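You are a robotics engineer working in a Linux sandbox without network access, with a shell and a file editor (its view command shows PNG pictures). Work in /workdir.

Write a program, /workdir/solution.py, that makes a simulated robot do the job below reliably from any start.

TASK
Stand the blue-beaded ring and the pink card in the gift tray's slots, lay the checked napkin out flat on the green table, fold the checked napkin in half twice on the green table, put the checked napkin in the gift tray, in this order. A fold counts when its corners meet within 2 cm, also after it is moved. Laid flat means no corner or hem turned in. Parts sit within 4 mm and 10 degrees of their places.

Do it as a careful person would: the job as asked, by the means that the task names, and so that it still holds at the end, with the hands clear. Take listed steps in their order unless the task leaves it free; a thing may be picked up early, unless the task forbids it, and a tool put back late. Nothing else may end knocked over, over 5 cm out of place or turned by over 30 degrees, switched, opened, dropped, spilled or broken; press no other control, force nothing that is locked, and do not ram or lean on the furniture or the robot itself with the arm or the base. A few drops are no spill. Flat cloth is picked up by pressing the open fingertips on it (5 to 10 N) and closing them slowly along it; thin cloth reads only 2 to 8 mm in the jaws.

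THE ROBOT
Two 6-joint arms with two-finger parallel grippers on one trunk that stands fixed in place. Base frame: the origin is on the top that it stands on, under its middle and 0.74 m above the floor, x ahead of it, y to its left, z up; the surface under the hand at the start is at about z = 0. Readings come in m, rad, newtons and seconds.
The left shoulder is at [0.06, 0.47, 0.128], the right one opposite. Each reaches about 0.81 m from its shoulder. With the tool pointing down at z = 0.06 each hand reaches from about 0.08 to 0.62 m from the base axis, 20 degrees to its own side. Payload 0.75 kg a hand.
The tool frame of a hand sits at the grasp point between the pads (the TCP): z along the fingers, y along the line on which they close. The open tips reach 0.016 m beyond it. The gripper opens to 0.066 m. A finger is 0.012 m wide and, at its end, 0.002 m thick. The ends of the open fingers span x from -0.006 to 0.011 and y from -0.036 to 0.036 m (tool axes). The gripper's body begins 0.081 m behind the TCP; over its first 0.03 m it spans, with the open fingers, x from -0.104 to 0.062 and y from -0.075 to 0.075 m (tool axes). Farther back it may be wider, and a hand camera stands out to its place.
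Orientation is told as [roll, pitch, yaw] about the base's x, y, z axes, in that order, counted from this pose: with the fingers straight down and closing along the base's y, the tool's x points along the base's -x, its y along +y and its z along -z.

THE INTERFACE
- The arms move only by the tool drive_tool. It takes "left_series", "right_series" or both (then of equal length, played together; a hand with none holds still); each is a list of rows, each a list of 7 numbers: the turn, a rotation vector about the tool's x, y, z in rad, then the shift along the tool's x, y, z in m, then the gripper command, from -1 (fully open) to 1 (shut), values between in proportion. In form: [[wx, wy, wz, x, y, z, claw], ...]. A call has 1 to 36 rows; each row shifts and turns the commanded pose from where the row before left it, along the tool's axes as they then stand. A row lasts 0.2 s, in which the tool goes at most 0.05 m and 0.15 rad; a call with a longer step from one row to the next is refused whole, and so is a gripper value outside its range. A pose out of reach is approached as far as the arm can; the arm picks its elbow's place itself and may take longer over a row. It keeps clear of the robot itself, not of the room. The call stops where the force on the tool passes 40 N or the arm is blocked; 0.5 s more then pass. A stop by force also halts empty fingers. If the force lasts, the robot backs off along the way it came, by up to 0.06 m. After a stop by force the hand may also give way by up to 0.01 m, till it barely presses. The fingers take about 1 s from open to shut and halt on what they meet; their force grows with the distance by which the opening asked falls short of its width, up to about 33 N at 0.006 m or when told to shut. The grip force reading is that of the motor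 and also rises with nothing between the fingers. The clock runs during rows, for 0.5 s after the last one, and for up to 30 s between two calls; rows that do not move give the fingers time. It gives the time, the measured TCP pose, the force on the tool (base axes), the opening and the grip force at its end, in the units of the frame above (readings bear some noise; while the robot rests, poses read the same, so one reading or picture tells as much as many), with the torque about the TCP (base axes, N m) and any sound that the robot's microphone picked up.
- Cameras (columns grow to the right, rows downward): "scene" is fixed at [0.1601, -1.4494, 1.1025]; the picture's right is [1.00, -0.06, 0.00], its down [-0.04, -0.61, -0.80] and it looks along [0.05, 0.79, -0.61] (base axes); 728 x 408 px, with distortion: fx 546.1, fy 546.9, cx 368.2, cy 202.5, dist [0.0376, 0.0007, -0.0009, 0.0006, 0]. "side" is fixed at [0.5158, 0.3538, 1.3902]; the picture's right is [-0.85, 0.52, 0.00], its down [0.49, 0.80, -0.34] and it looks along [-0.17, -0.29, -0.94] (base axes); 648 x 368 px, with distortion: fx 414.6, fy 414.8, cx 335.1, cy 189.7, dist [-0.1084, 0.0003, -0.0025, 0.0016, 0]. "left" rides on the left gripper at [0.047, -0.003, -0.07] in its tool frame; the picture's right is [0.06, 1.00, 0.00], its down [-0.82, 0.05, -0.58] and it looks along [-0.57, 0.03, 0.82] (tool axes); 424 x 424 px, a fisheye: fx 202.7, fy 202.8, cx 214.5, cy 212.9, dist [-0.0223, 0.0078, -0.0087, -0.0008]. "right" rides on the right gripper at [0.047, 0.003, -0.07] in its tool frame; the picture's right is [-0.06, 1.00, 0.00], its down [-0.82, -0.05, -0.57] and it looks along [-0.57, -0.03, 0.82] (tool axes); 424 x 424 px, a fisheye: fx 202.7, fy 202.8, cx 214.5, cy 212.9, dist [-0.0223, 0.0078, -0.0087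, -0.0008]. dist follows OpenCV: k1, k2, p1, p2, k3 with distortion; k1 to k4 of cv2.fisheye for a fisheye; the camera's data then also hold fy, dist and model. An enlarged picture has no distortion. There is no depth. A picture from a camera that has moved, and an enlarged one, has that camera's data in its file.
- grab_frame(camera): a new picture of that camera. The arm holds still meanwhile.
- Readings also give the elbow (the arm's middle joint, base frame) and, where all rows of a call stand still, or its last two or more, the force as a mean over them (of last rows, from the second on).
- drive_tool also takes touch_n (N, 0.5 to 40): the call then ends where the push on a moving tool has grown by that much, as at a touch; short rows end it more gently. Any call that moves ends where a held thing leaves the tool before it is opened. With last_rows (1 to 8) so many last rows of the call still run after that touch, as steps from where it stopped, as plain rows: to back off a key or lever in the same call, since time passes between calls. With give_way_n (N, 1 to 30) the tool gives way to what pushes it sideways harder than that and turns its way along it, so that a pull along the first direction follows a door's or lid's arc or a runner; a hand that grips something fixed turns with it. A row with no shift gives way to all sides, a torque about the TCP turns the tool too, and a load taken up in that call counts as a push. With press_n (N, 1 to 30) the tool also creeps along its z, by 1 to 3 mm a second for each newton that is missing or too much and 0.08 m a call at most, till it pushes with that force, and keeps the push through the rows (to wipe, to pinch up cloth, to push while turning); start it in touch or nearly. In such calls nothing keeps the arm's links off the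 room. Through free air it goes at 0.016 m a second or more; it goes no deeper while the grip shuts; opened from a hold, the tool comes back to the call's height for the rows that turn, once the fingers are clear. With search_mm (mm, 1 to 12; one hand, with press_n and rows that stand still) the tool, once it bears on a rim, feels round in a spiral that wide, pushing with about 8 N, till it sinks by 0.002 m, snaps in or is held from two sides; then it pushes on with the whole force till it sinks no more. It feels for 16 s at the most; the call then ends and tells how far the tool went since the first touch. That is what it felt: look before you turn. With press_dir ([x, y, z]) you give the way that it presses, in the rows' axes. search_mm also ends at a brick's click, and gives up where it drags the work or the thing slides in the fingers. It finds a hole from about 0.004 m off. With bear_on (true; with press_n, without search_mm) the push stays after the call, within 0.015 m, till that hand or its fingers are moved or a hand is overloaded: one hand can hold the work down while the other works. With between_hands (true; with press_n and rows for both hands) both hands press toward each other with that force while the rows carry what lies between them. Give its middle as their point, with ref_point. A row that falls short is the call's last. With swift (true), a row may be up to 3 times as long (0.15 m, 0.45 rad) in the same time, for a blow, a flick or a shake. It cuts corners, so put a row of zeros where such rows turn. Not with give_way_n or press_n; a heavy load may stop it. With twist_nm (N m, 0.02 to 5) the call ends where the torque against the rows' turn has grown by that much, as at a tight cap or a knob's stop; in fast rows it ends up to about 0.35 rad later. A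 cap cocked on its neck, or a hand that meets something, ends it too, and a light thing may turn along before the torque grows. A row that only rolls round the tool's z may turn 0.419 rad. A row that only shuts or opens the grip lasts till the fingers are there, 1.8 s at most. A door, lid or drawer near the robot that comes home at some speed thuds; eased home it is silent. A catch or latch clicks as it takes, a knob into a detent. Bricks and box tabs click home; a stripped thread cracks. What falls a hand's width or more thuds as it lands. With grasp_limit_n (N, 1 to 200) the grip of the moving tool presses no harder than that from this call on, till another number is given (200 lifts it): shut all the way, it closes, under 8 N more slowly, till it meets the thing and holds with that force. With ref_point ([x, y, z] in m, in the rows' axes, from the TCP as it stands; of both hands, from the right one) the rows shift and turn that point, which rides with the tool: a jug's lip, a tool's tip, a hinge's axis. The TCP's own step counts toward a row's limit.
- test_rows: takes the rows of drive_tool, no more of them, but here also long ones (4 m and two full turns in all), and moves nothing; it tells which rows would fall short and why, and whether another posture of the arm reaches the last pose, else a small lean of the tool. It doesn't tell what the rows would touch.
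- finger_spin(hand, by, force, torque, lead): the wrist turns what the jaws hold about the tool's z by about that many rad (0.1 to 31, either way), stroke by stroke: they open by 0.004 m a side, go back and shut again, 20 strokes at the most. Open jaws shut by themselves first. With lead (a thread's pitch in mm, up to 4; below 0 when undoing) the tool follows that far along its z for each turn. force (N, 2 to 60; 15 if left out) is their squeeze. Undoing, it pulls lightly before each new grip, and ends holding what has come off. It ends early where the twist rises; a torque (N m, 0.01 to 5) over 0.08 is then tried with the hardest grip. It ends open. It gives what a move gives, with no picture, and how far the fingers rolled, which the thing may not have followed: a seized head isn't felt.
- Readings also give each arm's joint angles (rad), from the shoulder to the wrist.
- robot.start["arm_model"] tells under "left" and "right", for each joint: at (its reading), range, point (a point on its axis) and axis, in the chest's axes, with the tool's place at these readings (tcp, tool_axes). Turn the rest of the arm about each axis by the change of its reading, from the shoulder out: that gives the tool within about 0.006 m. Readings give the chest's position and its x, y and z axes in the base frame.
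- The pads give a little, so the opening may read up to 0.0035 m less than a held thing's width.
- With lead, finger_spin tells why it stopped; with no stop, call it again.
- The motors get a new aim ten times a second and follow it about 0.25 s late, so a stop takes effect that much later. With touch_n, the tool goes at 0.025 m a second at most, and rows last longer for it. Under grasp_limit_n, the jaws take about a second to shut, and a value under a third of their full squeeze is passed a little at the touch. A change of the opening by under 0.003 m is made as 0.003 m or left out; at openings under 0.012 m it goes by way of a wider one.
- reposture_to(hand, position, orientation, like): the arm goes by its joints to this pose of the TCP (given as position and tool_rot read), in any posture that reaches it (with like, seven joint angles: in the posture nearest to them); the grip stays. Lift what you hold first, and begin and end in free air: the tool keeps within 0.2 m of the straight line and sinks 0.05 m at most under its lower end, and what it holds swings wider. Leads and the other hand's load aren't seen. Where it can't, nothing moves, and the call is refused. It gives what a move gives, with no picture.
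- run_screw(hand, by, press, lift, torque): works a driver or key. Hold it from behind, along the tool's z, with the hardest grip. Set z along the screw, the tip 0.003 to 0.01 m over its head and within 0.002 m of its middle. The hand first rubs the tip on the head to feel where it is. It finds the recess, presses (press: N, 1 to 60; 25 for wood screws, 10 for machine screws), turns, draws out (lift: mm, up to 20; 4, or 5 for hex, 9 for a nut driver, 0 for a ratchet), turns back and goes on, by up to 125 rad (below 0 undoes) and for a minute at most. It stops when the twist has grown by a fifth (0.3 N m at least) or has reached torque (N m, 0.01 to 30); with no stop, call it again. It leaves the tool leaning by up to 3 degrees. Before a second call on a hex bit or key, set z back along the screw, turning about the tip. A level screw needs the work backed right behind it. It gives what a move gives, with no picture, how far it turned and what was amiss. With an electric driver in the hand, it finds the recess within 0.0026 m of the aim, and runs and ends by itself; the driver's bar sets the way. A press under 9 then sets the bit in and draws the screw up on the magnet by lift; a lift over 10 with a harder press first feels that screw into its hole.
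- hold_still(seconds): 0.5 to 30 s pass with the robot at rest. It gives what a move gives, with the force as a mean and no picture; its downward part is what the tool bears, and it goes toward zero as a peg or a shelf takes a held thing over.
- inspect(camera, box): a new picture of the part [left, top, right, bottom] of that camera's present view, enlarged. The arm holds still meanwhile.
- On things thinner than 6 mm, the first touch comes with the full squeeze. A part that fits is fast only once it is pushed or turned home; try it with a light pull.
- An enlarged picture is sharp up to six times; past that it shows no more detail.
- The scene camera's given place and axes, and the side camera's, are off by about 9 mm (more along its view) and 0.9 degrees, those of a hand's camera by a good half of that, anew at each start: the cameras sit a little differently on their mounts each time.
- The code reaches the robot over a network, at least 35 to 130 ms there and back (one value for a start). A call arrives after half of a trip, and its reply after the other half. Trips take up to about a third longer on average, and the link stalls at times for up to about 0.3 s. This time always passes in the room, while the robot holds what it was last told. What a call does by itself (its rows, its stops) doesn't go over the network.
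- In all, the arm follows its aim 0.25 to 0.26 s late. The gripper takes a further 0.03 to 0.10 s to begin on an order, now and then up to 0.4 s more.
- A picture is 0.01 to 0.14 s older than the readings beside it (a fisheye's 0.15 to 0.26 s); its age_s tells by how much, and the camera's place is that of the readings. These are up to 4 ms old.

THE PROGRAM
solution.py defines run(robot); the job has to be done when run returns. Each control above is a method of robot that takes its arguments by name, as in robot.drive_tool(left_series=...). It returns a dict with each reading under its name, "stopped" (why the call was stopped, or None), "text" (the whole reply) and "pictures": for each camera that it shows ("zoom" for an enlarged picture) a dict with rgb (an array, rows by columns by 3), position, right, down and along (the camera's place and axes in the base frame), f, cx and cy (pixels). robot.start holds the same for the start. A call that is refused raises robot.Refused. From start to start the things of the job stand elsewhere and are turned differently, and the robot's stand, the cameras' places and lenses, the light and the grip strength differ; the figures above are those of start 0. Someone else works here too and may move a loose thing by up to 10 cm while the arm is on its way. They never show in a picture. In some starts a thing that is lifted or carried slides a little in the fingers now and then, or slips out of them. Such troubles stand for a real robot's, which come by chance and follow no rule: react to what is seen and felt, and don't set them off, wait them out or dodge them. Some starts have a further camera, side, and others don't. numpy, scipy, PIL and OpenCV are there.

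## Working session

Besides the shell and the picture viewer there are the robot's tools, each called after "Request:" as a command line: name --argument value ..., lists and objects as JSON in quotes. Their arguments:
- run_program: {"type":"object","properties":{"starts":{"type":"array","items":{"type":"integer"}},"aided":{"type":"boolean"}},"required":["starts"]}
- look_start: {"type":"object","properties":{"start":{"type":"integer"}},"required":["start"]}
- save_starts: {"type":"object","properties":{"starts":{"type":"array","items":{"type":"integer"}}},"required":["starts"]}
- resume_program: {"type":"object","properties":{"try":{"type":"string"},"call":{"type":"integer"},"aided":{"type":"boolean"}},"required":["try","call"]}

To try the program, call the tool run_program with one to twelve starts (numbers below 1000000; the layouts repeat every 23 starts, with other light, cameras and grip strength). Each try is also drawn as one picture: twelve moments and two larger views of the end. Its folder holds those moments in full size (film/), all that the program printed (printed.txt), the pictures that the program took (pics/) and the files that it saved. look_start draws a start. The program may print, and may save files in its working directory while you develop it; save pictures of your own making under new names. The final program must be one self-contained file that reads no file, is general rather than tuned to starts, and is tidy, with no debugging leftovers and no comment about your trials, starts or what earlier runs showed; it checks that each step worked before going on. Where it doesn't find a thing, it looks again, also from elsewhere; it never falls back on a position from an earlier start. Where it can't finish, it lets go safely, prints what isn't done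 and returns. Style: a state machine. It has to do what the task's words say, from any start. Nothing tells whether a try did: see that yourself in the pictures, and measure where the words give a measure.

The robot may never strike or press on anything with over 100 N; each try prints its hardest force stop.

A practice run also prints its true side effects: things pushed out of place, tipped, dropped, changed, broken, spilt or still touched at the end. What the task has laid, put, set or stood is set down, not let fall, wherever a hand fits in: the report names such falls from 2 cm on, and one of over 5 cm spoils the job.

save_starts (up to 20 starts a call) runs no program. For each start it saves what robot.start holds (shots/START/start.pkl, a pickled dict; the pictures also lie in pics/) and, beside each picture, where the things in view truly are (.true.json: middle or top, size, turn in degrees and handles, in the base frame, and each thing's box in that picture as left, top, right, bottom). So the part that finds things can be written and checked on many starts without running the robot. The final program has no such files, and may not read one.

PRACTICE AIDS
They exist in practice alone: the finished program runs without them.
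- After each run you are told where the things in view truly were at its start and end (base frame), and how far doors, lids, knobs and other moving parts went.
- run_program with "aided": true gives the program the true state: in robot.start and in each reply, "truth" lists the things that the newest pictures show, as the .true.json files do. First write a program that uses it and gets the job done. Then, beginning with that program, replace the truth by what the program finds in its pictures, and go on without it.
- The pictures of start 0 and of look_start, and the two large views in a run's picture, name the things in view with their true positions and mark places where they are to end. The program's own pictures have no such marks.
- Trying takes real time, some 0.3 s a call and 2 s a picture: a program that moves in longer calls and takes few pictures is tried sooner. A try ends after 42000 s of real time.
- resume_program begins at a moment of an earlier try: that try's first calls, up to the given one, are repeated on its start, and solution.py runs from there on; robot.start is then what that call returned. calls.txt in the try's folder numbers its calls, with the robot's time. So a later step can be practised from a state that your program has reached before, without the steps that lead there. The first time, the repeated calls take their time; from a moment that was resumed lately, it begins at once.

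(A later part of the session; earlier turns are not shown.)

```bash
cd /workdir && cat src/h_parts.py | sed -n 1,330p; grep -n -A3 "stand_back" runs/090_start81/out.txt | head -60
```

```text
from g_cloth import *

# ---------------------------------------------------------------------------- handling the rigid things

FOOT = 0.078                    # length of the ring's and the card's lower edge
SLOT_LIP, SLOT_FLOOR = 0.025, 0.013

# A hand's pose in a thing's frame, with the opening beforehand and the width that is held.
Grasp = namedtuple("Grasp", "awkward pose opening width")
# A thing's place in the room, its shape, its height with all on it, its edges, how it may lie, and its grasps.
Item = namedtuple("Item", "place shape top edges spread grasps")
# A thing in a hand: its name, its frame in the hand's, balls round it, and the grasp.
Cargo = namedtuple("Cargo", "name held balls grasp")


def grasps_across(height, depths, opening, width, offsets=(0.0,), askews=(0.0,)):
    """Grasps that close across a thing's length at a height, with the fingertips so much deeper; handiest first."""
    grasps = []
    for lean, depth, offset, askew, turn in itertools.product(np.arange(-12, 13) * 0.075, depths, offsets, askews, (0, np.pi)):
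        R = attitude(turn + askew, lean)
        if offset * R[0, 2] < 0.015:
            awkward = 4 * lean ** 2 + 0.5 * lean + 4 * abs(askew) + 40 * abs(offset) + 80 * (depths[0] - depth)
            grasps.append(Grasp(awkward, Pose(offset * X + height * Z + depth * R[:, 2], R), opening, width))
    return sorted(grasps, key=lambda grasp: grasp.awkward)


def grasps_of_posts():
    """Grasps of the two large beads of either post, from aslant, that pass under the medallion."""
    grasps = []
    for rank, (outward, lean) in enumerate(np.radians([(45, 50), (40, 46), (40, 56), (55, 53)])):
        for side, face, turn in itertools.product((1, -1), (1, -1), (0, np.pi)):
            toward = -face * (np.pi / 2 + side * outward)
            R = attitude(toward + turn, lean, toward)
            grasps.append(Grasp(0.3 * rank + 0.1 * turn, Pose([side * 0.035, 0, 0.042] + 0.005 * R[:, 2], R), 0.028, 0.018))
    return sorted(grasps, key=lambda grasp: grasp.awkward)


def fallen_ring_edges(picture, camera):
    return bead_edges(picture, camera) + ring_edges(picture, camera)[:int(camera[2] > RING.top + 0.02)]


STAND_GRASPS = grasps_across(0.017, [0.008], 0.044, 0.031, offsets=(0.0, 0.03, -0.03))
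ITEMS = {"ring": Item("ring", RING, RING.top, ring_edges, STANDING,
                      grasps_across(0.0625, [0.026, 0.012], OPEN, 0.058, askews=(0, 0.25, -0.25, 0.45, -0.45))),
         "fallen ring": Item("ring", RING._replace(size=(0.088, 0.08)), 0.06, fallen_ring_edges, LOOSE, grasps_of_posts()),
         "cornered ring": Item("ring", RING, RING.top, ring_edges, STANDING, grasps_of_posts()),
         "card": Item("stand", STAND, CARD_TOP, wood_edges(STAND), STANDING,
                      grasps_across(0.05, [0.018, 0.006], 0.02, 0.001, offsets=(0.0, 0.025, -0.025))),
         "full stand": Item("stand", STAND, CARD_TOP, wood_edges(STAND), STANDING, STAND_GRASPS),
         "stand": Item("stand", STAND, STAND.top, wood_edges(STAND), STANDING, STAND_GRASPS),
         "block": Item("block", BLOCK, BLOCK.top, wood_edges(BLOCK), STANDING,
                       grasps_across(0.018, [0.008], 0.052, 0.037, offsets=(0.0, 0.03, -0.03)))}


def look_at(body, arm, target, toward, distance=0.17):
    """A list with a picture of the table round a point, the fingers leaning about toward a bearing; or an empty one."""
    poses, costs = [], []
    for lean, way, turn in itertools.product((0.1, 0.4, 0.7), np.arange(0, 6, np.pi / 4), (0, 1.2, -1.2)):
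        R = attitude(bearing(target - arm.shoulder) + turn, lean, way)
        poses.append(Pose(at_height(target, 0.04) - R @ [arm.mount.p[0], 0, distance], R))
        costs.append(3 * norm(lean * heading(way) - 0.35 * heading(toward)))
    for choice in body.ranked(arm, poses, costs)[:4]:
        try:
            body.travel(body.alone(arm, choice.q), widths=None if arm.cargo else {arm: OPEN})
            return [body.look(arm)]
        except NoWay:
            continue
    return []


def find_tray(body, tray):
    """The tray's x, y and yaw, from looks at where it was and round there."""
    pictures = []
    for shift, toward in ((0 * X, 0.0), (0 * X, 2.5), (0.08 * Y, -1.5), (-0.08 * Y, 1.0), (0.08 * X, 0.5)):
        pictures += look_at(body, body.right, at_height(tray, 0) + shift, toward, 0.24)
        for guess in (tray, guess_tray(pictures)) if len(pictures) > 1 else ():
            seen, agreeing = (None, 0) if guess is None else fit_tray(pictures, guess)
            LOG('tray', seen, agreeing)
            if agreeing > 0.4:
                return seen
    raise Unseen("the tray is nowhere to be seen")


def spot(room, name, pictures, centre, side):
    """A thing's frame in a square round a point, as these pictures show it; or None."""
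    if name == "fallen ring":
        return spot_fallen_ring(pictures, room)
    search, item = Search(pictures, room, centre, side), ITEMS[name]
    if name == "ring":
        box = search.ring()
    elif name in ("card", "full stand"):
        box = search.stand()
    else:
        box = search.empty(item.shape, [box for key, box in room.boxes.items() if key in {"stand", "block"} - {item.place}])
    return box and frame_of(box)


def has_fallen(frame):
    return frame.R[2, 2] < 0.9


def note_place(room, name, frame):
    item = ITEMS["fallen ring" if name.endswith("ring") and has_fallen(frame) else name.replace("fallen ", "")]
    middle = frame.p + frame.R[:, 2] * item.shape.top / 2
    room.frames[item.place] = frame
    room.boxes[item.place] = Box(at_height(middle, 0), bearing(frame.R[:, 0]), item.shape.size, item.top + max(frame.p[2], 0))


def nearest_arm(body, point):
    return min(body.arms, key=lambda arm: norm(point - arm.shoulder))


def confirm(body, name, frame):
    """A thing's frame as a look from close by shows it, or None if it isn't about there."""
    arm = nearest_arm(body, frame.p)
    if not look_at(body, arm, frame.p, bearing(frame.p - arm.shoulder), 0.14):
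        return frame
    seen = measure(body, arm, name, frame, (0.01, 0.01, 0.008, 0.05, 0.08, 0.1) if name.endswith("ring") else None)
    if seen is None or has_fallen(seen) or box_distance(body.room.boxes["slots"], at_height(seen.p, 0)) < 0:
        return seen
    return level(seen, 0.0)


def find(body, name, near):
    """Find a thing by looking round a point in widening circles."""
    room, pictures = body.room, []
    places = [near + radius * heading(angle) for radius, angles in ((0, (0, 0)), (0.12, (0, 2, 4)), (0.3, range(6)))
              for angle in angles]
    for k, place in enumerate(place for place in places if room.on_table(place) > 0.03):
        arm = nearest_arm(body, place)
        pictures += look_at(body, arm, place, bearing(place - arm.shoulder) + 1.5 * (-1) ** k)
        for kind in [name] + ["fallen ring"] * (name == "ring") if len(pictures) > 1 else ():
            frame = spot(room, kind, pictures, near, 0.4 if k < 4 else 0.8)
            frame = frame and confirm(body, kind, frame)
            if frame and name != "ring" and ITEMS[name].place in room.frames:
                frame = max(both_ways(frame), key=lambda way: way.R[:, 0] @ room.frames[ITEMS[name].place].R[:, 0])
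            if frame:
                return note_place(room, name, frame)
    raise Unseen(f"the {name} is nowhere to be seen")


def level(frame, z):
    return Pose(at_height(frame.p, z), rot(bearing(frame.R[:, 0]) * Z))


def both_ways(frame, lift=0.0):
    return [compose(frame, Pose(lift * Z, rot(turn * Z))) for turn in (0, np.pi)]


def best_fit(picture, frame, edges, spread, slides=False):
    """Like refine; for a thing that may have slid in the fingers, also from where it may have slid to."""
    best = refine(picture, frame, edges, spread)
    for x, z in itertools.product((0, 0.012, -0.012), (-0.006, -0.02)) if slides else ():
        if best[1] < 0.7:
            best = max(best, refine(picture, shifted(frame, frame.R @ [x, 0, z]), edges, spread), key=lambda fit: fit[1])
    return best


def measure(body, arm, name, frame, spread=None):
    """A thing's frame as a close look shows it, or None if it isn't about there."""
    item = ITEMS[name]
    picture = body.zoom(arm, frame.p + frame.R[:, 2] * (item.top - 0.02 if name == "fallen ring" else item.shape.top - 0.01), 0.065)
    seen, agreeing = best_fit(picture, frame, item.edges, spread or item.spread, slides=arm.cargo is not None)
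    LOG('fit', picture, name, seen, agreeing, frame)
    return seen if agreeing > (0.27 if name == "full stand" else 0.42) else None


def cargo_of(name, grasp, frame_in_hand):
    """A thing in the hand. The card is given by its stand's frame, and lies flat between the pads."""
    held = frame_in_hand
    if name == "card":
        up, across = unit(held.R[:, 2] * [1, 0, 1]), np.sign(held.R[1, 1]) * Y
        held = Pose(held.p * [1, 0, 1] + CARD_FOOT * up, np.array([np.cross(across, up), across, up]).T)
    ring = name.endswith("ring")
    length, radius, foot = (0.092, 0.011, 0) if ring else (FOOT + 0.004, 0.008, 0) if name == "card" else (0.108, 0.018, -0.004)
    top = RING.top if ring else ITEMS[name].top
    balls = np.array([[x, 0, z, radius] for x in np.linspace(radius - length / 2, length / 2 - radius, 5)
                      for z in np.linspace(foot + radius, max(top - radius, foot + radius), 4)] + [[0, 0, 0.062, 0.03]] * ring)
    return Cargo(name, held, np.c_[held.p + balls[:, :3] @ held.R.T, balls[:, 3]], grasp)


def clear_of(name, frame, pose):
    """How far a hand has to draw back from a grasp till its fingertips are above the thing."""
    return (ITEMS[name].top + max(frame.p[2], 0) + 0.002 - pose.p[2]) / -pose.R[2, 2]


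def plan_carry(body, arm, start, goals, gap=0.0, skip=()):
    """Joint angles that carry the cargo from a posture to one of these frames, as low as the way allows.

    Frames near the first one are preferred, and the hand has to be able to draw back from there."""
    name, origin = arm.cargo.name, arm.pose_at(start)
    loose = [*skip, "napkin", "bed", "slots", ITEMS[name].place]
    ends = body.ranked(arm, [compose(goal, inverse(arm.cargo.held)) for goal in goals],
                       [100 * norm(goal.p - goals[0].p) for goal in goals], ["napkin", ITEMS[name].place])
    ends = [end for _, end, _ in ends[:20]
            if body.ranked(arm, [backed(end, clear_of(name, compose(end, arm.cargo.held), end) + 0.015)], skip=loose)]
    skip = [*skip] if name == "card" else [*skip, ITEMS[name].place]
    for rise, aside, end in itertools.product((0.016, 0.04, 0.065, 0.1), (0, 0.06, -0.06, 0.13, -0.13), ends[:5]):
        z = max(origin.p[2] + rise, end.p[2])
        first, last = Pose(at_height(origin.p, z), origin.R), Pose(at_height(end.p, z), end.R)
        middle = shifted(blend(first, last, 0.5), aside * np.cross(Z, unit(last.p - first.p)))
        try:
            up = body.plan({arm: [first]}, {arm: start}, 0.008, loose)[arm]
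            if body.clearance({arm: up[-1]}, skip=skip) < gap:
                continue
            over = body.plan({arm: [middle, last]}, {arm: up[-1]}, 0.025, skip)[arm]
            if min(body.clearance({arm: q}, skip=skip) for q in over) > gap:
                return up + over + body.plan({arm: [end]}, {arm: over[-1]}, 0.008, loose)[arm]
        except NoWay:
            continue
    raise NoWay(f"no free way to carry the {name}")


def choose_grasp(body, arm, name, goals):
    """The handiest grasp by which a hand can take a thing, and carry it to one of its goals if it has any; or None."""
    item, frame = ITEMS[name], body.room.frames[ITEMS[name].place]
    skip, choices = [item.place, "napkin", "bed"], []
    with arm.supposing(OPEN):
        for grasp in item.grasps:
            pose, arm.width = compose(frame, grasp.pose), grasp.opening
            if sum(choice.cost < grasp.awkward for choice in choices) > 3 or pose.R[2, 2] > -0.55:
                continue
            here = [body.ranked(arm, [backed(pose, by)], skip=skip) for by in (0, clear_of(name, frame, pose) + 0.025)]
            there = all(here) and body.ranked(arm, [compose(goal, grasp.pose) for goal in goals or [frame]],
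                                              [100 * norm(goal.p - goals[0].p) for goal in goals] or None, skip)
            if there:
                choices.append(Choice(grasp.awkward + here[0][0].cost + there[0].cost, grasp, here[0][0].q))
        for _, grasp, q in sorted(choices, key=lambda choice: choice.cost)[:5]:
            arm.width, arm.cargo = grasp.width, cargo_of(name, grasp, inverse(grasp.pose))
            try:
                if not goals or plan_carry(body, arm, q, goals, 0.005, ["arms"]):
                    return grasp
            except NoWay:
                continue
    return None


def take(body, arm, name, grasp):
    """Close in on a thing, measuring it on the way, and grasp it."""
    item, room = ITEMS[name], body.room
    frame, skip = room.frames[item.place], [item.place, "napkin", "bed"]
    clear = clear_of(name, frame, compose(frame, grasp.pose))
    above = arm.solve(backed(compose(frame, grasp.pose), clear + 0.025))
    body.travel(body.alone(arm, above), widths={arm: grasp.opening})
    for stops, step in (([clear + 0.012, clear], 0.006), ([0.0], 0.008)):
        frame = measure(body, arm, name, frame)
        if frame is None:
            raise Trouble(f"the {name} is not where it was")
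        note_place(room, name, frame)
        body.follow({arm: [backed(compose(frame, grasp.pose), by) for by in stops]}, step=step, rest=1, skip=skip)
    LOG('at', arm, compose(inverse(compose(frame, grasp.pose)), arm.pose))
    body.grip({arm: max(grasp.width - 0.016, 0.0)})
    LOG('gripped', arm)
    frame = -0.009 < arm.gap - grasp.width < 0.002 and measure(body, arm, name, frame, LOOSE if item.place == "ring" else None)
    if not frame:
        body.grip({arm: grasp.opening})
        body.move({arm: backed(arm.aim, clear + 0.025)}, step=0.015, skip=skip)
        raise Trouble(f"the grasp of the {name} missed")
    note_place(room, "stand" if name == "card" else name, frame)
    room.homes.setdefault(item.place, level(frame, 0.0))
    arm.cargo = cargo_of(name, grasp._replace(width=arm.gap), compose(inverse(arm.pose), frame))


def check_cargo(body, arm):
    """Measure anew how the cargo sits in the hand."""
    name, held, _, grasp = arm.cargo
    seen = measure(body, arm, name, compose(arm.pose, held), LOOSE)
    if seen is None:
        raise Trouble(f"the {name} is not in the hand as it was grasped")
    arm.cargo = cargo_of(name, grasp, compose(inverse(arm.pose), seen))


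def carry(body, arm, goals):
    plan = plan_carry(body, arm, arm.goal, goals)
    if arm.cargo.name != "card":
        body.room.boxes.pop(ITEMS[arm.cargo.name].place, None)
    body.run({arm: plan}, rest=1)


def let_go(body, arm):
    """Open the jaws, draw back and note where the cargo stands; returns its frame.

    The ring tips over easily, so the open jaws are first centred over its foot."""
    name, held, _, grasp = arm.cargo
    frame, skip = compose(arm.pose, held), [ITEMS[name].place, "napkin", "bed", "slots"]
    arm.cargo = None
    if name != "card":
        note_place(body.room, name, frame)
    body.grip({arm: grasp.opening}, pace=0.004)
    arm.push = np.zeros(3)
    seen = name == "ring" and measure(body, arm, name, frame, LOOSE)
    if seen:
        frame, across = seen, arm.pose.R[:, 1]
        off = (seen.p + RIM[0, 2] * Z - arm.pose.p) @ across
        LOG('centre', off)
        body.settle({arm: shifted(arm.pose, off * across)}, 0.0012, 2, skip)
    body.move({arm: backed(arm.aim, clear_of(name.replace("fallen ", ""), frame, arm.aim) + 0.025)},
              step=0.008, rest=1, skip=skip)
    return frame


def put_down(body, arm):
    """Stand the cargo on the table right below."""
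    name, held = arm.cargo.name, arm.cargo.held
    frame = compose(arm.aim, held)
    body.follow({arm: [compose(level(frame, z), inverse(held)) for z in (0.008, 0.002)]},
                step=0.004, free=False, skip=["napkin"])
    body.bear_down([arm], 3)
    LOG('down', arm, compose(arm.pose, held))
    note_place(body.room, name, level(let_go(body, arm), 0.0))


def bring(body, arm, name, goals):
    """Move a thing to one of its goals; tells whether this hand can."""
    if arm.cargo is None:
        grasp = choose_grasp(body, arm, name, goals)
        if grasp is None:
            return False
        take(body, arm, name, grasp)
    carry(body, arm, goals)
    check_cargo(body, arm)
    put_down(body, arm)
    return True


def nudge_path(body, arm, frame, push, inward):
    """Poses of the shut fingers, in the stand's frame, that push its end on one side of the middle; or None."""
    along, skip, starts, costs = np.sign(push) * X, ["stand", "napkin"], [], []
    for off, yaw, lean, aside in itertools.product((0.005, 0.0), (np.pi / 2, -np.pi / 2), (0.45, 0.6, 0.75), (0.7, 1.0, 1.6)):
        R = attitude(yaw, lean, bearing(along + aside * inward))
49:120 t190 == stand_back
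50- 122 fit l stand [5.  1.4 0.6] [-0.  -0.  -0.4] q1.00 | stand [261  -4  13] y44 t0
51- 124 fit l stand [-0.3 -0.3  0. ] [-0.   0.   0.1] q0.99 | stand [261  -4  13] y44 t0
52- 125 at [ 0.2 -0.  -1.3] [-0.3  0.   0.3]
--
56:stand_back: no way through [[0.21, 0.42, 0.02]]
57:   at plan:138<follow:146<put_down:306<bring:322<<genexpr>:268<put_back:268<stand_back:135
58- 133 down [259.8  -8.4  -1.1] [ -0.1  -0.  179.6]
59:137 t237 == stand_back
60- 144 fit r stand [ 0.3  2.  -1.9] [ 0.  -0.   0.4] q0.85 | stand [262  -9  13] y0 t0
61- 146 fit l stand [ 2.4  2.3 -1.6] [-0.   0.  -0.1] q1.00 | stand [262  -9  13] y0 t0
62- 148 fit l stand [ 0.4  0.5 -0.9] [-0.   0.   0.2] q0.99 | stand [262  -9  13] y0 t0
--
67:stand_back: no way through [[0.21, 0.42, 0.02]]
68:   at plan:138<follow:146<put_down:306<bring:322<<genexpr>:268<put_back:268<stand_back:135
69- 157 down [261.2  -8.5  -2. ] [-0.4  0.3 90. ]
70:161 t295 == stand_back
71- 168 fit r stand [ 0.7 -0.2 -0.2] [-0.  -0.   0.5] q1.00 | stand [263  -9  13] y-90 t0
72- 170 fit l stand [-3.   2.5 -1.6] [-0.  -0.  -0.2] q0.69 | stand [263  -9  13] y-90 t0
73- 172 fit l stand [ 0.3  0.9 -0.9] [-0.  -0.   0.4] q0.88 | stand [263  -9  13] y-90 t0
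--
78:stand_back: no way through [[0.22, 0.41, 0.01]]
79:   at plan:138<follow:146<put_down:306<bring:322<<genexpr>:268<put_back:268<stand_back:135
80- 181 down [253.7 -11.2  -2.3] [ -0.    0.1 178.9]
81:185 t347 == stand_back
82- 192 fit r stand [ 0.5  1.3 -2.1] [ 0.   0.  -0.9] q0.85 | stand [256 -12  13] y-1 t0
83- 194 fit l stand [ 2.4  2.6 -2. ] [-0.  0.  0.] q1.00 | stand [256 -12  13] y-1 t0
84- 196 fit l stand [ 0.7 -0.1 -0.2] [-0.   0.  -0.1] q1.00 | stand [256 -12  13] y-1 t0
--
89:stand_back: no way through [[0.21, 0.42, 0.02]]
90:   at plan:138<follow:146<put_down:306<bring:322<<genexpr>:268<put_back:268<stand_back:135
91- 206 down [258.1  -9.7  -1.8] [  0.    0.6 179.4]
92:210 t402 == stand_back
93- 217 fit r stand [ 0.5  2.  -2.3] [ 0. -0. -0.] q0.85 | stand [261 -10  13] y0 t0
94- 219 fit l stand [ 2.3  2.5 -1.7] [-0.   0.  -0.1] q1.00 | stand [261 -10  13] y0 t0
95- 221 fit l stand [0.2 0.4 0.1] [-0.  0. -0.] q0.99 | stand [261 -10  13] y0 t0
--
100:stand_back: no way through [[0.21, 0.42, 0.02]]
101:   at plan:138<follow:146<put_down:306<bring:322<<genexpr>:268<put_back:268<stand_back:135
102- 230 down [258.5 -10.2  -1.8] [ -0.   -0.3 179.6]
103-RIGID FAILED 2
104-234 t458 == inspect_napkin
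```

```bash
cd /workdir && cat src/e_body.py
```

```text
from d_calib import *

# ---------------------------------------------------------------------------- motion

ROW_SHIFT, ROW_TURN, ROWS = 0.038, 0.125, 36    # longest row that is planned, and rows in a call
CEILING = 0.075                                 # hands that travel keep above this
ARM_BASE = np.array([0.1, 0.08])                # radius and height of the room that an arm's base takes
MAST_FOOT = np.array([0.052, 0.1])              # and the foot of the robot's mast
NEAR_MISS = re.compile(r"\(row (\d+):[^)]*short by 0\.0(0[0-3]\d*)? m and 0\.0([0-6]\d*)? rad")     # a row that is passed over

Box = namedtuple("Box", "centre yaw size top")
Choice = namedtuple("Choice", "cost pose q")


def box_distance(box, points):
    local = (points - at_height(box.centre, 0)) @ rot(box.yaw * Z)
    return outside(np.abs(local) - [box.size[0] / 2, box.size[1] / 2, box.top])


class Room:
    """What the arms have to keep clear of. Walls may rise from the table's far and left edges."""

    def __init__(self, shoulders):
        self.shoulders = shoulders
        self.table = np.array([0.0, 0.72, 0.57, 0.07, 0.6])
        self.frames, self.homes = {}, {}    # of the loose things: where they are, and where they were first grasped
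        self.boxes = {"mast": Box(-0.02 * X, 0.0, (0.09, 0.045), 1.0)}

    def distance(self, points, skip=()):
        """How far points are from the walls and the things on the table."""
        gaps = [self.table[1 + k] - 0.005 - points @ heading(self.table[0] + k * np.pi / 2) for k in (0, 1)]
        gaps += [drum_distance(shoulder, ARM_BASE, points) for shoulder in self.shoulders]
        gaps += [drum_distance(0.0, MAST_FOOT, points)]
        return np.min(gaps + [box_distance(box, points) for name, box in self.boxes.items() if name not in skip], axis=0)

    def on_table(self, points):
        """How far points are inside the table's edges."""
        return np.min([self.table[1 + k] - points @ heading(self.table[0] + k * np.pi / 2) for k in range(4)], axis=0)

    def gaps(self, balls, skip=()):
        """Least gap of an arm's balls to the room, and to the table, which its fingers may touch."""
        centres, radii = balls
        above = outside(np.stack([-self.on_table(centres), centres[:, 2]], -1))
        return (self.distance(centres, skip) - radii).min(), (above - radii)[:Arm.SOLID].min()

    def clearance(self, balls, skip=()):
        return min(self.gaps(balls, skip))


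def gap_between(balls, others):
    return (norm(balls[0][:, None] - others[0]) - balls[1][:, None] - others[1]).min()


class Body:
    """Moves both arms by poses that the hands truly are to have, and takes pictures."""

    def __init__(self, robot):
        self.robot = robot
        self.left, self.right = self.arms = [Arm(robot.start, name) for name in ("left", "right")]
        self.room = Room([arm.shoulder for arm in self.arms])
        self.greens = {}

    def other(self, arm):
        return self.right if arm is self.left else self.left

    def note(self, reply):
        for arm in self.arms:
            arm.read(reply)
        return reply

    def synchronise(self, arm):
        """Make the arm's commanded pose known, by sending it to where it is."""
        p, R = arm.reading
        turn = Rotation.from_matrix(R @ DOWN).as_euler("xyz")
        arm.take_reading_as_command()
        self.note(self.robot.reposture_to(hand=arm.name, position=(p - R @ TIP).tolist(),
                                          orientation=turn.tolist(), like=np.insert(arm.q, 2, 0.0).tolist()))

    def gaps(self, postures, skip=()):
        """Gap between the arms at these joint angles, and of each to the room, the table and the ceiling."""
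        balls = {arm: arm.balls(postures.get(arm, arm.goal)) for arm in self.arms}
        return np.array([[1.0 if "arms" in skip else gap_between(*balls.values()) - 0.01, *self.room.gaps(balls[arm], skip),
                          (balls[arm][0][:, 2] - balls[arm][1]).min() - CEILING] for arm in postures])

    def clearance(self, postures, skip=()):
        return self.gaps(postures, skip)[:, :3].min()

    def ranked(self, arm, poses, costs=None, skip=()):
        """Those poses that the arm has reach and room for, with their cost and joint angles, easiest first."""
        choices = []
        for pose, cost in zip(poses, np.zeros(len(poses)) if costs is None else costs):
            q = arm.solve(pose)
            room = -1 if q is None else self.room.clearance(arm.balls(q), skip=skip)
            if room > 0.003:
                cost += (np.exp(-room / 0.015) + np.exp(-arm.margin(q) / 0.15) + 0.5 * (1 + pose.R[2, 2])
                         + 0.05 * norm(q - arm.goal) + 0.03 * q[5] ** 2)
                choices.append(Choice(cost, pose, q))
        return sorted(choices, key=lambda choice: choice.cost)

    def play(self, tracks, free=True, **options):
        """Run tracks, each a list of joint angles and openings; a short one waits at its end."""
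        series, marks, length = {arm: [] for arm in tracks}, [], max(len(track) for track in tracks.values())
        for i in range(length):
            steps = {arm: (arm.command, *arm.order(*track[min(i, len(track) - 1)])) for arm, track in tracks.items()}
            parts = max(rows_between(old, new, 0.047, 0.145) for old, new, _ in steps.values())
            marks += [i] * parts
            for arm, (old, new, claw) in steps.items():
                poses = [blend(old, new, k / parts) for k in range(parts + 1)]
                series[arm] += [drive_row(a, b, claw) for a, b in zip(poses, poses[1:])]
        for first in range(0, len(marks), ROWS):
            reply = self.note(self.robot.drive_tool(
                **{arm.name + "_series": rows[first:first + ROWS] for arm, rows in series.items()}, **options))
            if reply["stopped"] or "approached as far as" in reply["text"]:
                for arm in tracks:
                    arm.berth += 0.005 * ("the robot's body" in reply["text"])
                    self.synchronise(arm)
                near_miss = not reply["stopped"] and NEAR_MISS.search(reply["text"])
                if near_miss:
                    done = marks[first + int(near_miss[1]) - 1] + 1
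                    rest = {arm: track[done:] or track[-1:] for arm, track in tracks.items()}
                    return self.play(rest, free, **options) if done < length else None
                for arm in tracks:
                    arm.push = np.zeros(3)
                why = reply["stopped"] or "a row fell short"
                raise Lost(why) if "left the tool" in why else Stopped(why)
        for arm in tracks if free else ():
            arm.learn()

    def plan(self, paths, starts, step=ROW_SHIFT, skip=()):
        """Joint angles, row by row, that take the hands in straight lines through equally long lists of poses."""
        corners = {arm: [arm.pose_at(starts[arm])] + list(path) for arm, path in paths.items()}
        least = min(0.0, self.clearance(starts, skip=skip) - 0.002)
        rows = [starts]
        for k in range(min(map(len, paths.values()))):
            count = max(rows_between(*corner[k:k + 2], step, ROW_TURN) for corner in corners.values())
            for t in np.arange(1, count + 1) / count:
                poses = {arm: blend(*corner[k:k + 2], t) for arm, corner in corners.items()}
                rows.append({arm: arm.solve(pose, rows[-1][arm]) for arm, pose in poses.items()})
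                if any(q is None for q in rows[-1].values()) or self.clearance(rows[-1], skip=skip) < least:
                    raise NoWay(f"no way through {[pose.p.round(2).tolist() for pose in poses.values()]}")
        return {arm: [row[arm] for row in rows[1:]] for arm in paths}

    def run(self, plans, widths=None, rest=0, **options):
        self.play({arm: [(q, (widths or {}).get(arm, arm.width)) for q in plan + plan[-1:] * rest]
                   for arm, plan in plans.items()}, **options)

    def follow(self, paths, step=ROW_SHIFT, skip=(), **options):
        self.run(self.plan(paths, {arm: arm.goal for arm in paths}, step, skip), **options)

    def move(self, poses, **options):
        self.follow({arm: [pose] for arm, pose in poses.items()}, **options)

    def swing(self, stops):
        """Joint angles, row by row, that pass through these postures with each joint at an even pace."""
        rows = []
        for a, b in zip(stops, stops[1:]):
            ways = [[arm.pose_at(q) for q in np.linspace(a[arm], b[arm], 7)] for arm in a]
            pace = max(max(norm(v.p - u.p) / ROW_SHIFT, norm(rotvec(v.R @ u.R.T)) / ROW_TURN)
                       for way in ways for u, v in zip(way, way[1:]))
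            count = max(1, int(np.ceil(6 * pace)))
            rows += [{arm: a[arm] + (b[arm] - a[arm]) * (i + 1) / count for arm in a} for i in range(count)]
        return rows

    def detours(self, starts, ends):
        """Lists of postures to pass through, the simplest first."""
        def raised(postures, by, apart):
            found = {arm: arm.solve(arm.upright(pose.p + by * Z + apart * arm.side * Y, yaw_of(pose.R)), q)
                     for arm, q in postures.items() for pose in [arm.pose_at(q)]}
            return {arm: postures[arm] if q is None else q for arm, q in found.items()}

        yield []
        lifts = [(raised(starts, *way), raised(ends, *way)) for way in ((0.06, 0), (0.06, 0.1), (0.15, 0))]
        for first, last in lifts:
            yield from ([first], [last], [first, last])
            for arm in starts if len(starts) > 1 else ():
                yield [first, {**first, arm: last[arm]}, last]
        aside = {arm: np.r_[arm.parked[:5], (starts[arm][5] + ends[arm][5]) / 2] for arm in starts}
        for (first, _), (_, last) in itertools.product(lifts[1:], repeat=2):
            for arm in starts:
                yield [first, {**first, arm: aside[arm]}, {**last, arm: aside[arm]}, last]
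            yield [first, aside, last]
        rng = np.random.default_rng(0)
        for _ in range(60):
            via = {arm: (first[arm] + last[arm]) / 2 + rng.normal(0, 0.35, 6) * [1, 1, 1, 0.5, 1, 1] for arm in starts}
            if all(arm.margin(q) > 0 for arm, q in via.items()):
                yield from ([via], [first, via, last])

    def travel(self, postures, widths=None, rest=1, skip=()):
        """Take the arms to these joint angles by a way that is well clear of everything."""
        starts = {arm: arm.goal for arm in postures}
        at_start, at_end = (self.gaps(stop, skip) - 0.003 for stop in (starts, postures))
        for vias in self.detours(starts, postures):
            rows = self.swing([starts, *vias, postures])
            if all((self.gaps(row, skip) > np.minimum(at_start + 0.003 * i, at_end + 0.003 * (len(rows) - 1 - i))
                    .clip(None, [0.012, 0.015, 0.02, 0.02])).all() for i, row in enumerate(rows)):
                return self.run({arm: [row[arm] for row in rows] for arm in postures}, widths, rest)
        raise NoWay("no free way for the arms")

    def alone(self, arm, q):
        """Postures for this arm at q, with the other one out of the way."""
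        return {arm: q, self.other(arm): self.other(arm).parked}

    def settle(self, poses, tolerance=0.001, tries=3, skip=()):
        """Move in free air, and correct till the fingertips are within a tolerance."""
        for _ in range(tries):
            poses = {arm: pose for arm, pose in poses.items() if norm(arm.pose.p - pose.p) > tolerance}
            if poses:
                self.move(poses, rest=1, skip=skip)

    def bear_down(self, arms, force):
        """From just above, lower the fingertips till they sink no more, and press with this force."""
        for arm in arms:
            arm.push = -force * Z
        for _ in range(10):
            heights = {arm: arm.pose.p[2] for arm in arms}
            self.play({arm: [(arm.goal, arm.width)] * 2 for arm in arms}, free=False)
            arms = [arm for arm in arms if heights[arm] - arm.pose.p[2] > 0.0008]
            if not arms:
                return
            for arm in arms:
                sunk = shifted(arm.chain(arm.goal)[0], (arm.pose.p[2] - heights[arm]) * Z)
                arm.goal = arm.invert(sunk, arm.goal)[0]
        raise Trouble("the fingertips found nothing to bear on")

    def grip(self, widths, pace=None, **options):
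        """Set the openings; with a pace, by about so much in each row."""
        count = 1 if pace is None else max(1, int(max(abs(w - arm.width) for arm, w in widths.items()) / pace))
        self.play({arm: [(arm.goal + 0.0003 * ((count - 1 - i) % 2), arm.width + (w - arm.width) * (i + 1) / count)
                         for i in range(count)] for arm, w in widths.items()}, free=False, **options)

    def look(self, arm):
        data = self.robot.grab_frame(camera=arm.name)["pictures"][arm.name]
        return Picture(arm, data, self.greens.get(arm))

    def zoom(self, arm, point, radius):
        """An enlarged picture of a ball around a point."""
        view = View(self.robot.start["pictures"][arm.name], arm.camera_at(arm.q))
        half = view.focal[0] * min(np.arctan2(radius, norm(point - view.p)), 0.64)
        box = np.clip(view.project(point) + [[-half], [half]], 0, 2 * view.centre.min())
        data = self.robot.inspect(camera=arm.name, box=[int(v) for v in box.ravel()])["pictures"]["zoom"]
        return Picture(arm, data, self.greens.get(arm))


# Tips' x, y (toward the arm's own side) and z, the tool's yaw (inward) and lean, and the lean's bearing.
SURVEY = {"left": [(0.38, 0.33, 0.24, 0.3, 0.0, 0.3), (0.33, 0.34, 0.18, -0.9, 0.0, 0.0),
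                   (0.36, 0.25, 0.16, 0.9, -0.3, 0.9), (0.30, 0.22, 0.20, 2.3, -0.1, 0.9),
                   (0.24, 0.12, 0.17, 2.6, 0.2, 2.0), (0.33, 0.00, 0.20, 1.5, 0.35, 1.2),
                   (0.42, -0.08, 0.15, 1.3, 0.75, 1.0), (0.27, -0.12, 0.16, 1.0, 0.7, 1.2)],
          "right": [(0.36, 0.16, 0.22, 0.9, 0.3, 0.9), (0.27, 0.14, 0.17, 2.4, 0.0, 0.9),
                    (0.26, 0.36, 0.24, 0.0, -0.2, 0.5), (0.38, 0.30, 0.14, -0.7, 0.0, 0.0),
                    (0.31, 0.32, 0.17, 0.9, -0.35, 0.6), (0.45, 0.36, 0.19, 0.1, -0.1, 0.3),
                    (0.33, 0.42, 0.20, -1.4, 0.2, -0.8), (0.42, 0.42, 0.13, 2.0, 0.3, 1.5)]}


def survey(body, higher):
    """Pictures of the table from a round of postures, raised by so much."""
    pictures = []
    for stop in zip(*(SURVEY[arm.name] for arm in body.arms)):
        postures = {}
        for arm, (x, y, z, yaw, lean, toward) in zip(body.arms, stop):
            postures[arm] = arm.solve(Pose(np.array([x, arm.side * y, z + higher]),
                                           attitude(-arm.side * yaw, lean, -arm.side * toward)))
        body.travel(postures, widths=dict.fromkeys(body.arms, OPEN))
        pictures += [body.look(arm) for arm in body.arms]
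    return pictures
```

```bash
cd /workdir && sed -n 1,58p runs/090_start81/out.txt | cut -c1-170; sed -n 330,525p src/h_parts.py
```

```text
variant {}
0 t0 == survey
  calibrated [-0.0015  0.7404  0.6315  0.0865  0.6199] [ 0.3303 -0.3289 -0.0002] 0.24685663973168778
 30 any ring [231.6 162.2  -1.6] [64.5  4.4 10. ] 0.64 | ring [236 130  18] y8 t67
 33 fit l fallen ring [0.4 7.8 3.4] [ 3.  -1.  -2.1] q0.82 | fallen ring [236 130  18] y8 t67
33 t52 == ring
 35 fit l fallen ring [-1.1 -1.4 -2.8] [-0.8 -0.4  1.1] q0.81 | fallen ring [236 130  18] y8 t67
 37 fit l fallen ring [ 0.4 -0.2  0.1] [-0.   0.1 -0.1] q0.76 | fallen ring [236 130  18] y8 t67
 38 at [-0.4 -0.1  0.9] [ 0.  -0.3  0.1]
 39 gripped 0.0163 lean 39
 40 fit l fallen ring [2.9 1.3 2. ] [2.1 0.5 3.7] q0.84 | fallen ring [240 129  19] y10 t69
 42 fit l fallen ring [ 1.9 -2.6 -0.7] [-0.2  0.1  0.5] q0.49 | fallen ring [261  -7  48] y-90 t1
 45 down [256.3  -9.8  -0.1] [ -0.   -0.1 -90.3]
47 t83 == ring
 49 fit r ring [-3.   5.1 -0.6] [ 0.   0.  -0.9] q0.87 | ring [262  -8  38] y-91 t0
 51 fit r ring [-0.8 -0.5 -0.3] [0. 0. 0.] q0.88 | ring [262  -8  38] y-91 t0
 52 at [-0.6 -0.1 -0.8] [ 0.1 -0.4  0. ]
 53 gripped 0.0521 lean 4
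 54 fit r ring [1.8 0.2 0.1] [-0.4 -0.5 -0. ] q0.85 | ring [262  -8  38] y-91 t0
 56 fit r ring [-0.5 -0.5  0.4] [-0.1  0.4  0.2] q0.82 | ring [ 451 -240   86] y-90 t1
 57 fit r slot [-0.3 -0.  -0. ] [ 0.   0.  -0.2] q0.44 | ring [ 451 -240   86] y-90 t1
 61 hover [14.5  0.  34.2] [0.1 7.  0. ] [ 7.  5. -2.] | ring [ 453 -250   78] y-90 t7
 63 slid [39.7 -0.3 22. ] [ 0.2  7.2 -0. ] [ 7.  6. -0.] | ring [ 452 -275   66] y-90 t8
 68 home [39.3  1.1 13.8] [ 0.4  0.1 -0.1] [-1. -2.  3.] | ring [ 453 -270   53] y-90 t1
 70 fit r ring [-0.1 -0.2 -2.6] [-0.8 -0.4  0.1] q0.83 | ring [ 454 -269   51] y-90 t0
 70 centre -0.0012
 74 fit r ring [ 0.2  0.3 -0.9] [-0.8 -0.6 -0. ] q0.87 | ring [ 454 -269   51] y-90 t0
74 t118 == card
 76 fit l full stand [ 5.4 -0.9  2.1] [ 0.  -0.  -2.9] q1.00 | full stand [199 443  13] y-73 t0
 78 fit l full stand [-1.1  0.  -0.1] [ 0.  -0.   0.1] q1.00 | full stand [199 443  13] y-73 t0
 79 at [-1.4  0.6 -0.8] [-0.1 -0.2 -0.1]
 80 gripped 0.0299 lean 21
 81 fit l full stand [ 0.7 -1.3 -1.5] [ 0.  -0.   0.1] q0.72 | full stand [199 443  13] y-73 t0
 83 fit l full stand [-2.2 -1.   0. ] [-0.9  1.7 -2.3] q0.78 | full stand [259  -1  23] y43 t1
 86 down [260.1  -3.8  -0.6] [   0.2    0.5 -137.4]
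88 t144 == card
 90 fit r card [-3.8 -1.9 -1.2] [0. 0. 1.] q1.00 | card [261  -2  38] y44 t4
 92 fit r card [ 1.   0.1 -0.1] [-0.  0.  0.] q1.00 | card [261  -2  38] y44 t4
 93 at [-1.6  1.9 -0.1] [ 0.3 -0.1 -0.3]
 94 gripped 0.0004 lean 4
 95 fit r card [ 0.4 -0.9 -0.8] [-0.   0.   0.3] q1.00 | card [261  -2  38] y44 t0
 97 fit r slot [ 0.1 -2.6 -0.1] [ 0.   0.  -0.1] q0.96 | card [ 450 -390   86] y-90 t0
 103 sounded [-0.  -0.  -2.5] [0. 0. 0.] [ 4.  0. 19.] | card [ 444 -390   61] y-90 t0
 108 hover [17.2  0.6 31.2] [0.2 6.7 0.1] [-8. -1. -1.] | card [ 455 -408   66] y-90 t7
 110 slid [40.7 -0.8 22.2] [-0.3  6.9  0.2] [-5. -3.  3.] | card [ 456 -385   57] y-90 t7
 116 home [40.   0.5 12.8] [-0.6 -0.3  0.3] [-2.  1.  6.] | card [ 454 -390   43] y-90 t1
118 t187 == check_card
 120 fit r card [ 0.5  1.3 -0.3] [3.3 0.1 0.2] q1.00 | card [ 454 -390   43] y-90 t0
120 t190 == stand_back
 122 fit l stand [5.  1.4 0.6] [-0.  -0.  -0.4] q1.00 | stand [261  -4  13] y44 t0
 124 fit l stand [-0.3 -0.3  0. ] [-0.   0.   0.1] q0.99 | stand [261  -4  13] y44 t0
 125 at [ 0.2 -0.  -1.3] [-0.3  0.   0.3]
 126 gripped 0.0299 lean 22
 127 fit l stand [ 0.2 -0.8 -0.1] [-0.   0.   0.7] q0.81 | stand [260  -3  13] y44 t0
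 129 fit l stand [-16.8   0.2  -4.1] [-0.4 -7.  -3.1] q0.75 | stand [205 424  19] y-76 t6
stand_back: no way through [[0.21, 0.42, 0.02]]
   at plan:138<follow:146<put_down:306<bring:322<<genexpr>:268<put_back:268<stand_back:135
 133 down [259.8  -8.4  -1.1] [ -0.1  -0.  179.6]
        R = attitude(yaw, lean, bearing(along + aside * inward))
        leading = 0.005 * np.sign(R[:, 0] @ along) * R[:, 0]
        starts.append(compose(frame, Pose(0.012 * Z - (STAND.size[0] / 2 + 0.016) * along + off * inward - leading, R)))
        costs.append(-1000 * off)
    for _, start, q in body.ranked(arm, starts, costs, skip):
        last = shifted(start, push * frame.R[:, 0])
        path = [backed(start, 0.09), start, shifted(last, 0.012 * frame.R @ along), last, backed(last, 0.09)]
        try:
            rows = body.plan({arm: path}, {arm: q}, 0.02, skip + ["arms"])[arm]
        except NoWay:
            continue
        if all(arm.margin(row) > 0.04 and body.room.clearance(arm.balls(row), skip=skip) > 0.003 for row in rows):
            return [compose(inverse(frame), pose) for pose in path]
    return None


def plan_nudge(body, arm):
    """The lengthwise push, veering from the arm's base, after which the stand is surest to be within a grasp."""
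    room, frame, options = body.room, body.room.frames["stand"], []
    inward = np.sign((arm.shoulder - frame.p) @ frame.R[:, 1]) * Y
    for push in (0.05, -0.05, 0.07, -0.07, 0.09, -0.09, 0.03, -0.03):
        outcomes = [compose(frame, Pose(0.9 * push * X - 0.01 * veer * abs(push) * inward, rot(-veer * push * inward[1] * Z)))
                    for veer in (0.0, 2.0, 4.0)]
        with arm.supposing(0.0):
            path, graspable = nudge_path(body, arm, frame, push, inward), 0
        for outcome in outcomes if path else ():
            note_place(room, "full stand", outcome)
            corners = rectangle(outcome.p, bearing(outcome.R[:, 0]), STAND.size, 0.0)
            if room.distance(corners, ["stand", "napkin"]).min() > 0.005:
                graspable += choose_grasp(body, arm, "full stand", []) is not None
        options.append((graspable - 5 * abs(push), push, path))
        if graspable == 3:
            break
    note_place(room, "full stand", frame)
    merit, push, path = max(options, key=lambda option: option[0])
    if merit < 0:
        raise Trouble("the card is out of reach")
    return push, path


def nudge_stand(body, arm):
    """Push the stand out from beside an arm's base."""
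    room = body.room
    note_place(room, "full stand", confirm(body, "full stand", room.frames["stand"]) or room.frames["stand"])
    push, path = plan_nudge(body, arm)
    body.travel(body.alone(arm, arm.solve(compose(room.frames["stand"], path[0]))), widths={arm: 0.0})
    frame = measure(body, arm, "full stand", room.frames["stand"])
    if frame is None:
        raise Trouble("the stand is not where it was")
    frame = level(frame, 0.0)
    room.homes.setdefault("stand", frame)
    body.follow({arm: [compose(frame, pose) for pose in path]}, step=0.008, free=False, skip=["stand", "napkin"])
    note_place(room, "full stand", shifted(frame, push * frame.R[:, 0]))
    find(body, "full stand", room.frames["stand"].p)


def places_near(frame):
    """Frames just above the table, at this one and then a little off it."""
    return [shifted(frame, 0.012 * Z)] + [
        Pose(frame.p + radius * heading(angle) + 0.012 * Z, rot(turn * Z) @ frame.R)
        for radius, turn in ((0.012, 0), (0.024, 0), (0.028, 0.25), (0.028, -0.25), (0.034, 0), (0.038, 0.25), (0.038, -0.25))
        for angle in np.arange(8) * np.pi / 4]


def hand_over_places(room, name):
    """Frames just above free table between the hands."""
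    places = [np.array([x, y, 0.0]) for x in (0.26, 0.21, 0.31, 0.36) for y in (-0.01, -0.06)]
    place = max(places, key=lambda p: min(room.distance(p, [ITEMS[name].place]), 0.12) - 0.1 * norm(p - places[0]))
    return [Pose(place + 0.012 * Z, rot(yaw * Z)) for yaw in np.arange(0, 6.2, np.pi / 4)]


def places_aside(room, frame):
    """Frames just above free table, near a block's and clear of the work with the napkin."""
    points = grid((0.3, 0.3), (0.6, 0.5), 0.0)[::10, ::10].reshape(-1, 3)
    goals = []
    for turn in (0, np.pi / 4, -np.pi / 4, np.pi / 2):
        yaw = bearing(frame.R[:, 0]) + turn
        corners = points[:, None] + rectangle((0, 0), yaw, BLOCK.size, 0.0)
        corners = np.concatenate([corners, (corners + np.roll(corners, 1, 1)) / 2], 1)
        room_left = np.minimum(box_distance(WORK, corners) + 0.015, room.distance(corners, ["block"])).min(1)
        cost = norm(points - frame.p) + 10 * np.maximum(0.035 - room_left, 0) + 0.03 * abs(turn)
        goals += [(cost[i], Pose(points[i] + 0.012 * Z, rot(yaw * Z))) for i in np.argsort(cost)[:3]]
    return [goal for _, goal in sorted(goals, key=lambda goal: goal[0])]


# ---------------------------------------------------------------------------- the tray's slots


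def insert(body, arm, slot):
    """Sweep one end of the cargo down into the slot and against the slot's end, right it and lower it.

    Tells whether it came to rest on the slot's floor; if not, it is lifted out again."""
    held = max(both_ways(arm.cargo.held), key=lambda way: (arm.pose.R @ way.R[:, 0]) @ slot.R[:, 0])

    def pose(along, z, tilt):
        corner = Pose(np.array([FOOT / 2 + along, 0, z]), rot(tilt * Y))
        return compose(compose(compose(slot, corner), Pose(-FOOT / 2 * X, np.eye(3))), inverse(held))

    def state(tag):  # dev
        LOG('slot', arm, tag, compose(inverse(slot), compose(compose(arm.pose, held), Pose(FOOT / 2 * X, np.eye(3)))))

    skip, tilt, dip = ["slots", "bed", ITEMS[arm.cargo.name].place], 0.12, SLOT_LIP - 0.005
    body.follow({arm: [pose(-0.03, 0.042, tilt), pose(-0.026, 0.034, tilt)]}, step=0.005, rest=1, skip=skip)
    body.settle({arm: pose(-0.023, 0.033, tilt)}, tries=2, skip=skip)
    state('hover')  # dev
    body.follow({arm: [pose(-0.007, SLOT_LIP - 0.002, tilt), pose(0.0025, dip, tilt)]}, step=0.002, free=False, skip=skip)
    state('slid')  # dev
    body.follow({arm: [pose(0.0025, dip, t) for t in np.linspace(tilt, 0, 7)[1:]] + [pose(0.0025, dip - 0.003, 0.0)]},
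                step=0.002, free=False, skip=skip)
    body.move({arm: pose(0.0, SLOT_FLOOR + 0.001, 0.0)}, step=0.002, free=False, skip=skip)
    body.bear_down([arm], 2)
    state('home')  # dev
    if compose(arm.pose, held).p[2] < (SLOT_FLOOR + SLOT_LIP) / 2:
        return True
    arm.push = np.zeros(3)
    body.move({arm: pose(0.0, 0.046, 0.0)}, step=0.005, rest=1, skip=skip)
    return False


def measure_slot(body, arm, name, slot):
    """The slot's frame as the hand that holds its part sees it."""
    beside = at_height(slot.p - compose(arm.pose, arm.cargo.held).p, 0)
    picture = body.zoom(arm, slot.p + 0.03 * Z + beside, 0.05)
    seen, agreeing = refine(picture, slot, slot_edges(name), (0.005, 0.005, 0.001, 1e-4, 1e-4, 0.02), arm.load)
    LOG('fit', picture, 'slot', seen, agreeing, slot)
    if agreeing < 0.25:
        raise Trouble(f"the {name}'s slot is not where it was")
    return Pose(at_height(seen.p, 0), seen.R) if agreeing > 0.45 else slot


def sound_card(body, arm, slot):
    """Stand the card beside its slot for a moment. That rights it in the fingers, and tells how low it hangs in them."""
    _, held, _, grasp = arm.cargo
    top, skip = SLOTTED["card"].top, ["slots", "bed", "stand"]
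    offset = at_height(slot.p + 0.009 * slot.R[:, 1], top + 0.001) - compose(arm.aim, held).p
    body.settle({arm: shifted(arm.aim, at_height(offset, 0))}, tries=2, skip=skip)
    body.move({arm: shifted(arm.aim, offset[2] * Z)}, step=0.003, free=False, skip=skip)
    body.bear_down([arm], 8)
    lower = compose(arm.pose, held).p[2] - top
    LOG('slot', arm, 'sounded', Pose(lower * Z, np.eye(3)))
    arm.cargo = cargo_of("card", grasp, shifted(held, -(lower + CARD_FOOT) * held.R[:, 2]))
    arm.push = np.zeros(3)
    body.move({arm: shifted(arm.aim, (0.012 + max(lower, 0)) * Z)}, step=0.006, skip=skip)


def slot_in(body, arm, name, slot):
    """Stand a part in its slot. Returns the slot's frame as seen, or None if this hand can't take the part."""
    if arm.cargo is None:
        grasp = choose_grasp(body, arm, name, both_ways(slot, 0.046))
        if grasp is None:
            return None
        take(body, arm, name, grasp)
    aside = -0.03 * np.sign(arm.cargo.held.R[0, 0]) * X if name == "ring" else 0.006 * Z
    carry(body, arm, [compose(frame, Pose(aside, np.eye(3))) for frame in both_ways(slot, 0.046)])
    if name == "ring":
        check_cargo(body, arm)
    slot = measure_slot(body, arm, name, slot)
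    if name == "card":
        sound_card(body, arm, slot)
    if not insert(body, arm, slot):
        raise Trouble(f"the {name} did not go home in its slot")
    let_go(body, arm)
    if name == "card":
        body.room.boxes["card"] = Box(slot.p, bearing(slot.R[:, 0]), (FOOT, 0.01), SLOT_FLOOR + CARD_SIZE[1])
    return slot


def is_seated(frame, slot):
    middle = compose(inverse(slot), compose(frame, Pose(0.034 * Z, np.eye(3))))
    off = np.abs(middle.p - (SLOT_FLOOR + 0.034) * Z)
    return (off < [0.007, 0.006, 0.0055]).all() and min(abs(middle.R[0, 0]), middle.R[2, 2]) > 0.99


def card_in_slot(body, arm, slot):
    """The card's frame as seen from over the napkin's bed, or None if it isn't about in its slot."""
    across = np.cross(slot.R[:, 0], Z)
    choices = body.ranked(arm, [Pose(slot.p - 0.07 * across + 0.11 * Z, attitude(bearing(across), lean)) for lean in (0, 0.2, 0.4)])
    body.travel(body.alone(arm, choices[0].q), widths={arm: OPEN})
    picture = body.zoom(arm, slot.p + 0.05 * Z, 0.07)
    seen, agreeing = refine(picture, shifted(slot, SLOT_FLOOR * Z), card_edges, (0.005, 0.002, 0.005, 0.05, 0.08, 0.03))
    LOG('fit', picture, 'card', seen, agreeing, shifted(slot, SLOT_FLOOR * Z))
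    return seen if agreeing > 0.45 else None


def retake_card(body, arm, seen):
    """Grasp the card that stands askew in its slot."""
    grasp, skip = ITEMS["card"].grasps[0], ["card", "slots"]
    middle = compose(seen, Pose(0.032 * Z, np.eye(3))).p
    choices = body.ranked(arm, [Pose(middle, attitude(bearing(way.R[:, 0]))) for way in both_ways(seen)], skip=skip)
    if not choices:
        raise NoWay("the card is out of reach")
    body.travel(body.alone(arm, arm.solve(backed(choices[0].pose, 0.06))), widths={arm: grasp.opening})
    body.move({arm: choices[0].pose}, step=0.008, rest=1, skip=skip)
    body.grip({arm: 0.0})
    del body.room.boxes["card"]
    arm.cargo = cargo_of("card", grasp, compose(inverse(arm.pose), shifted(seen, -CARD_FOOT * seen.R[:, 2])))
```

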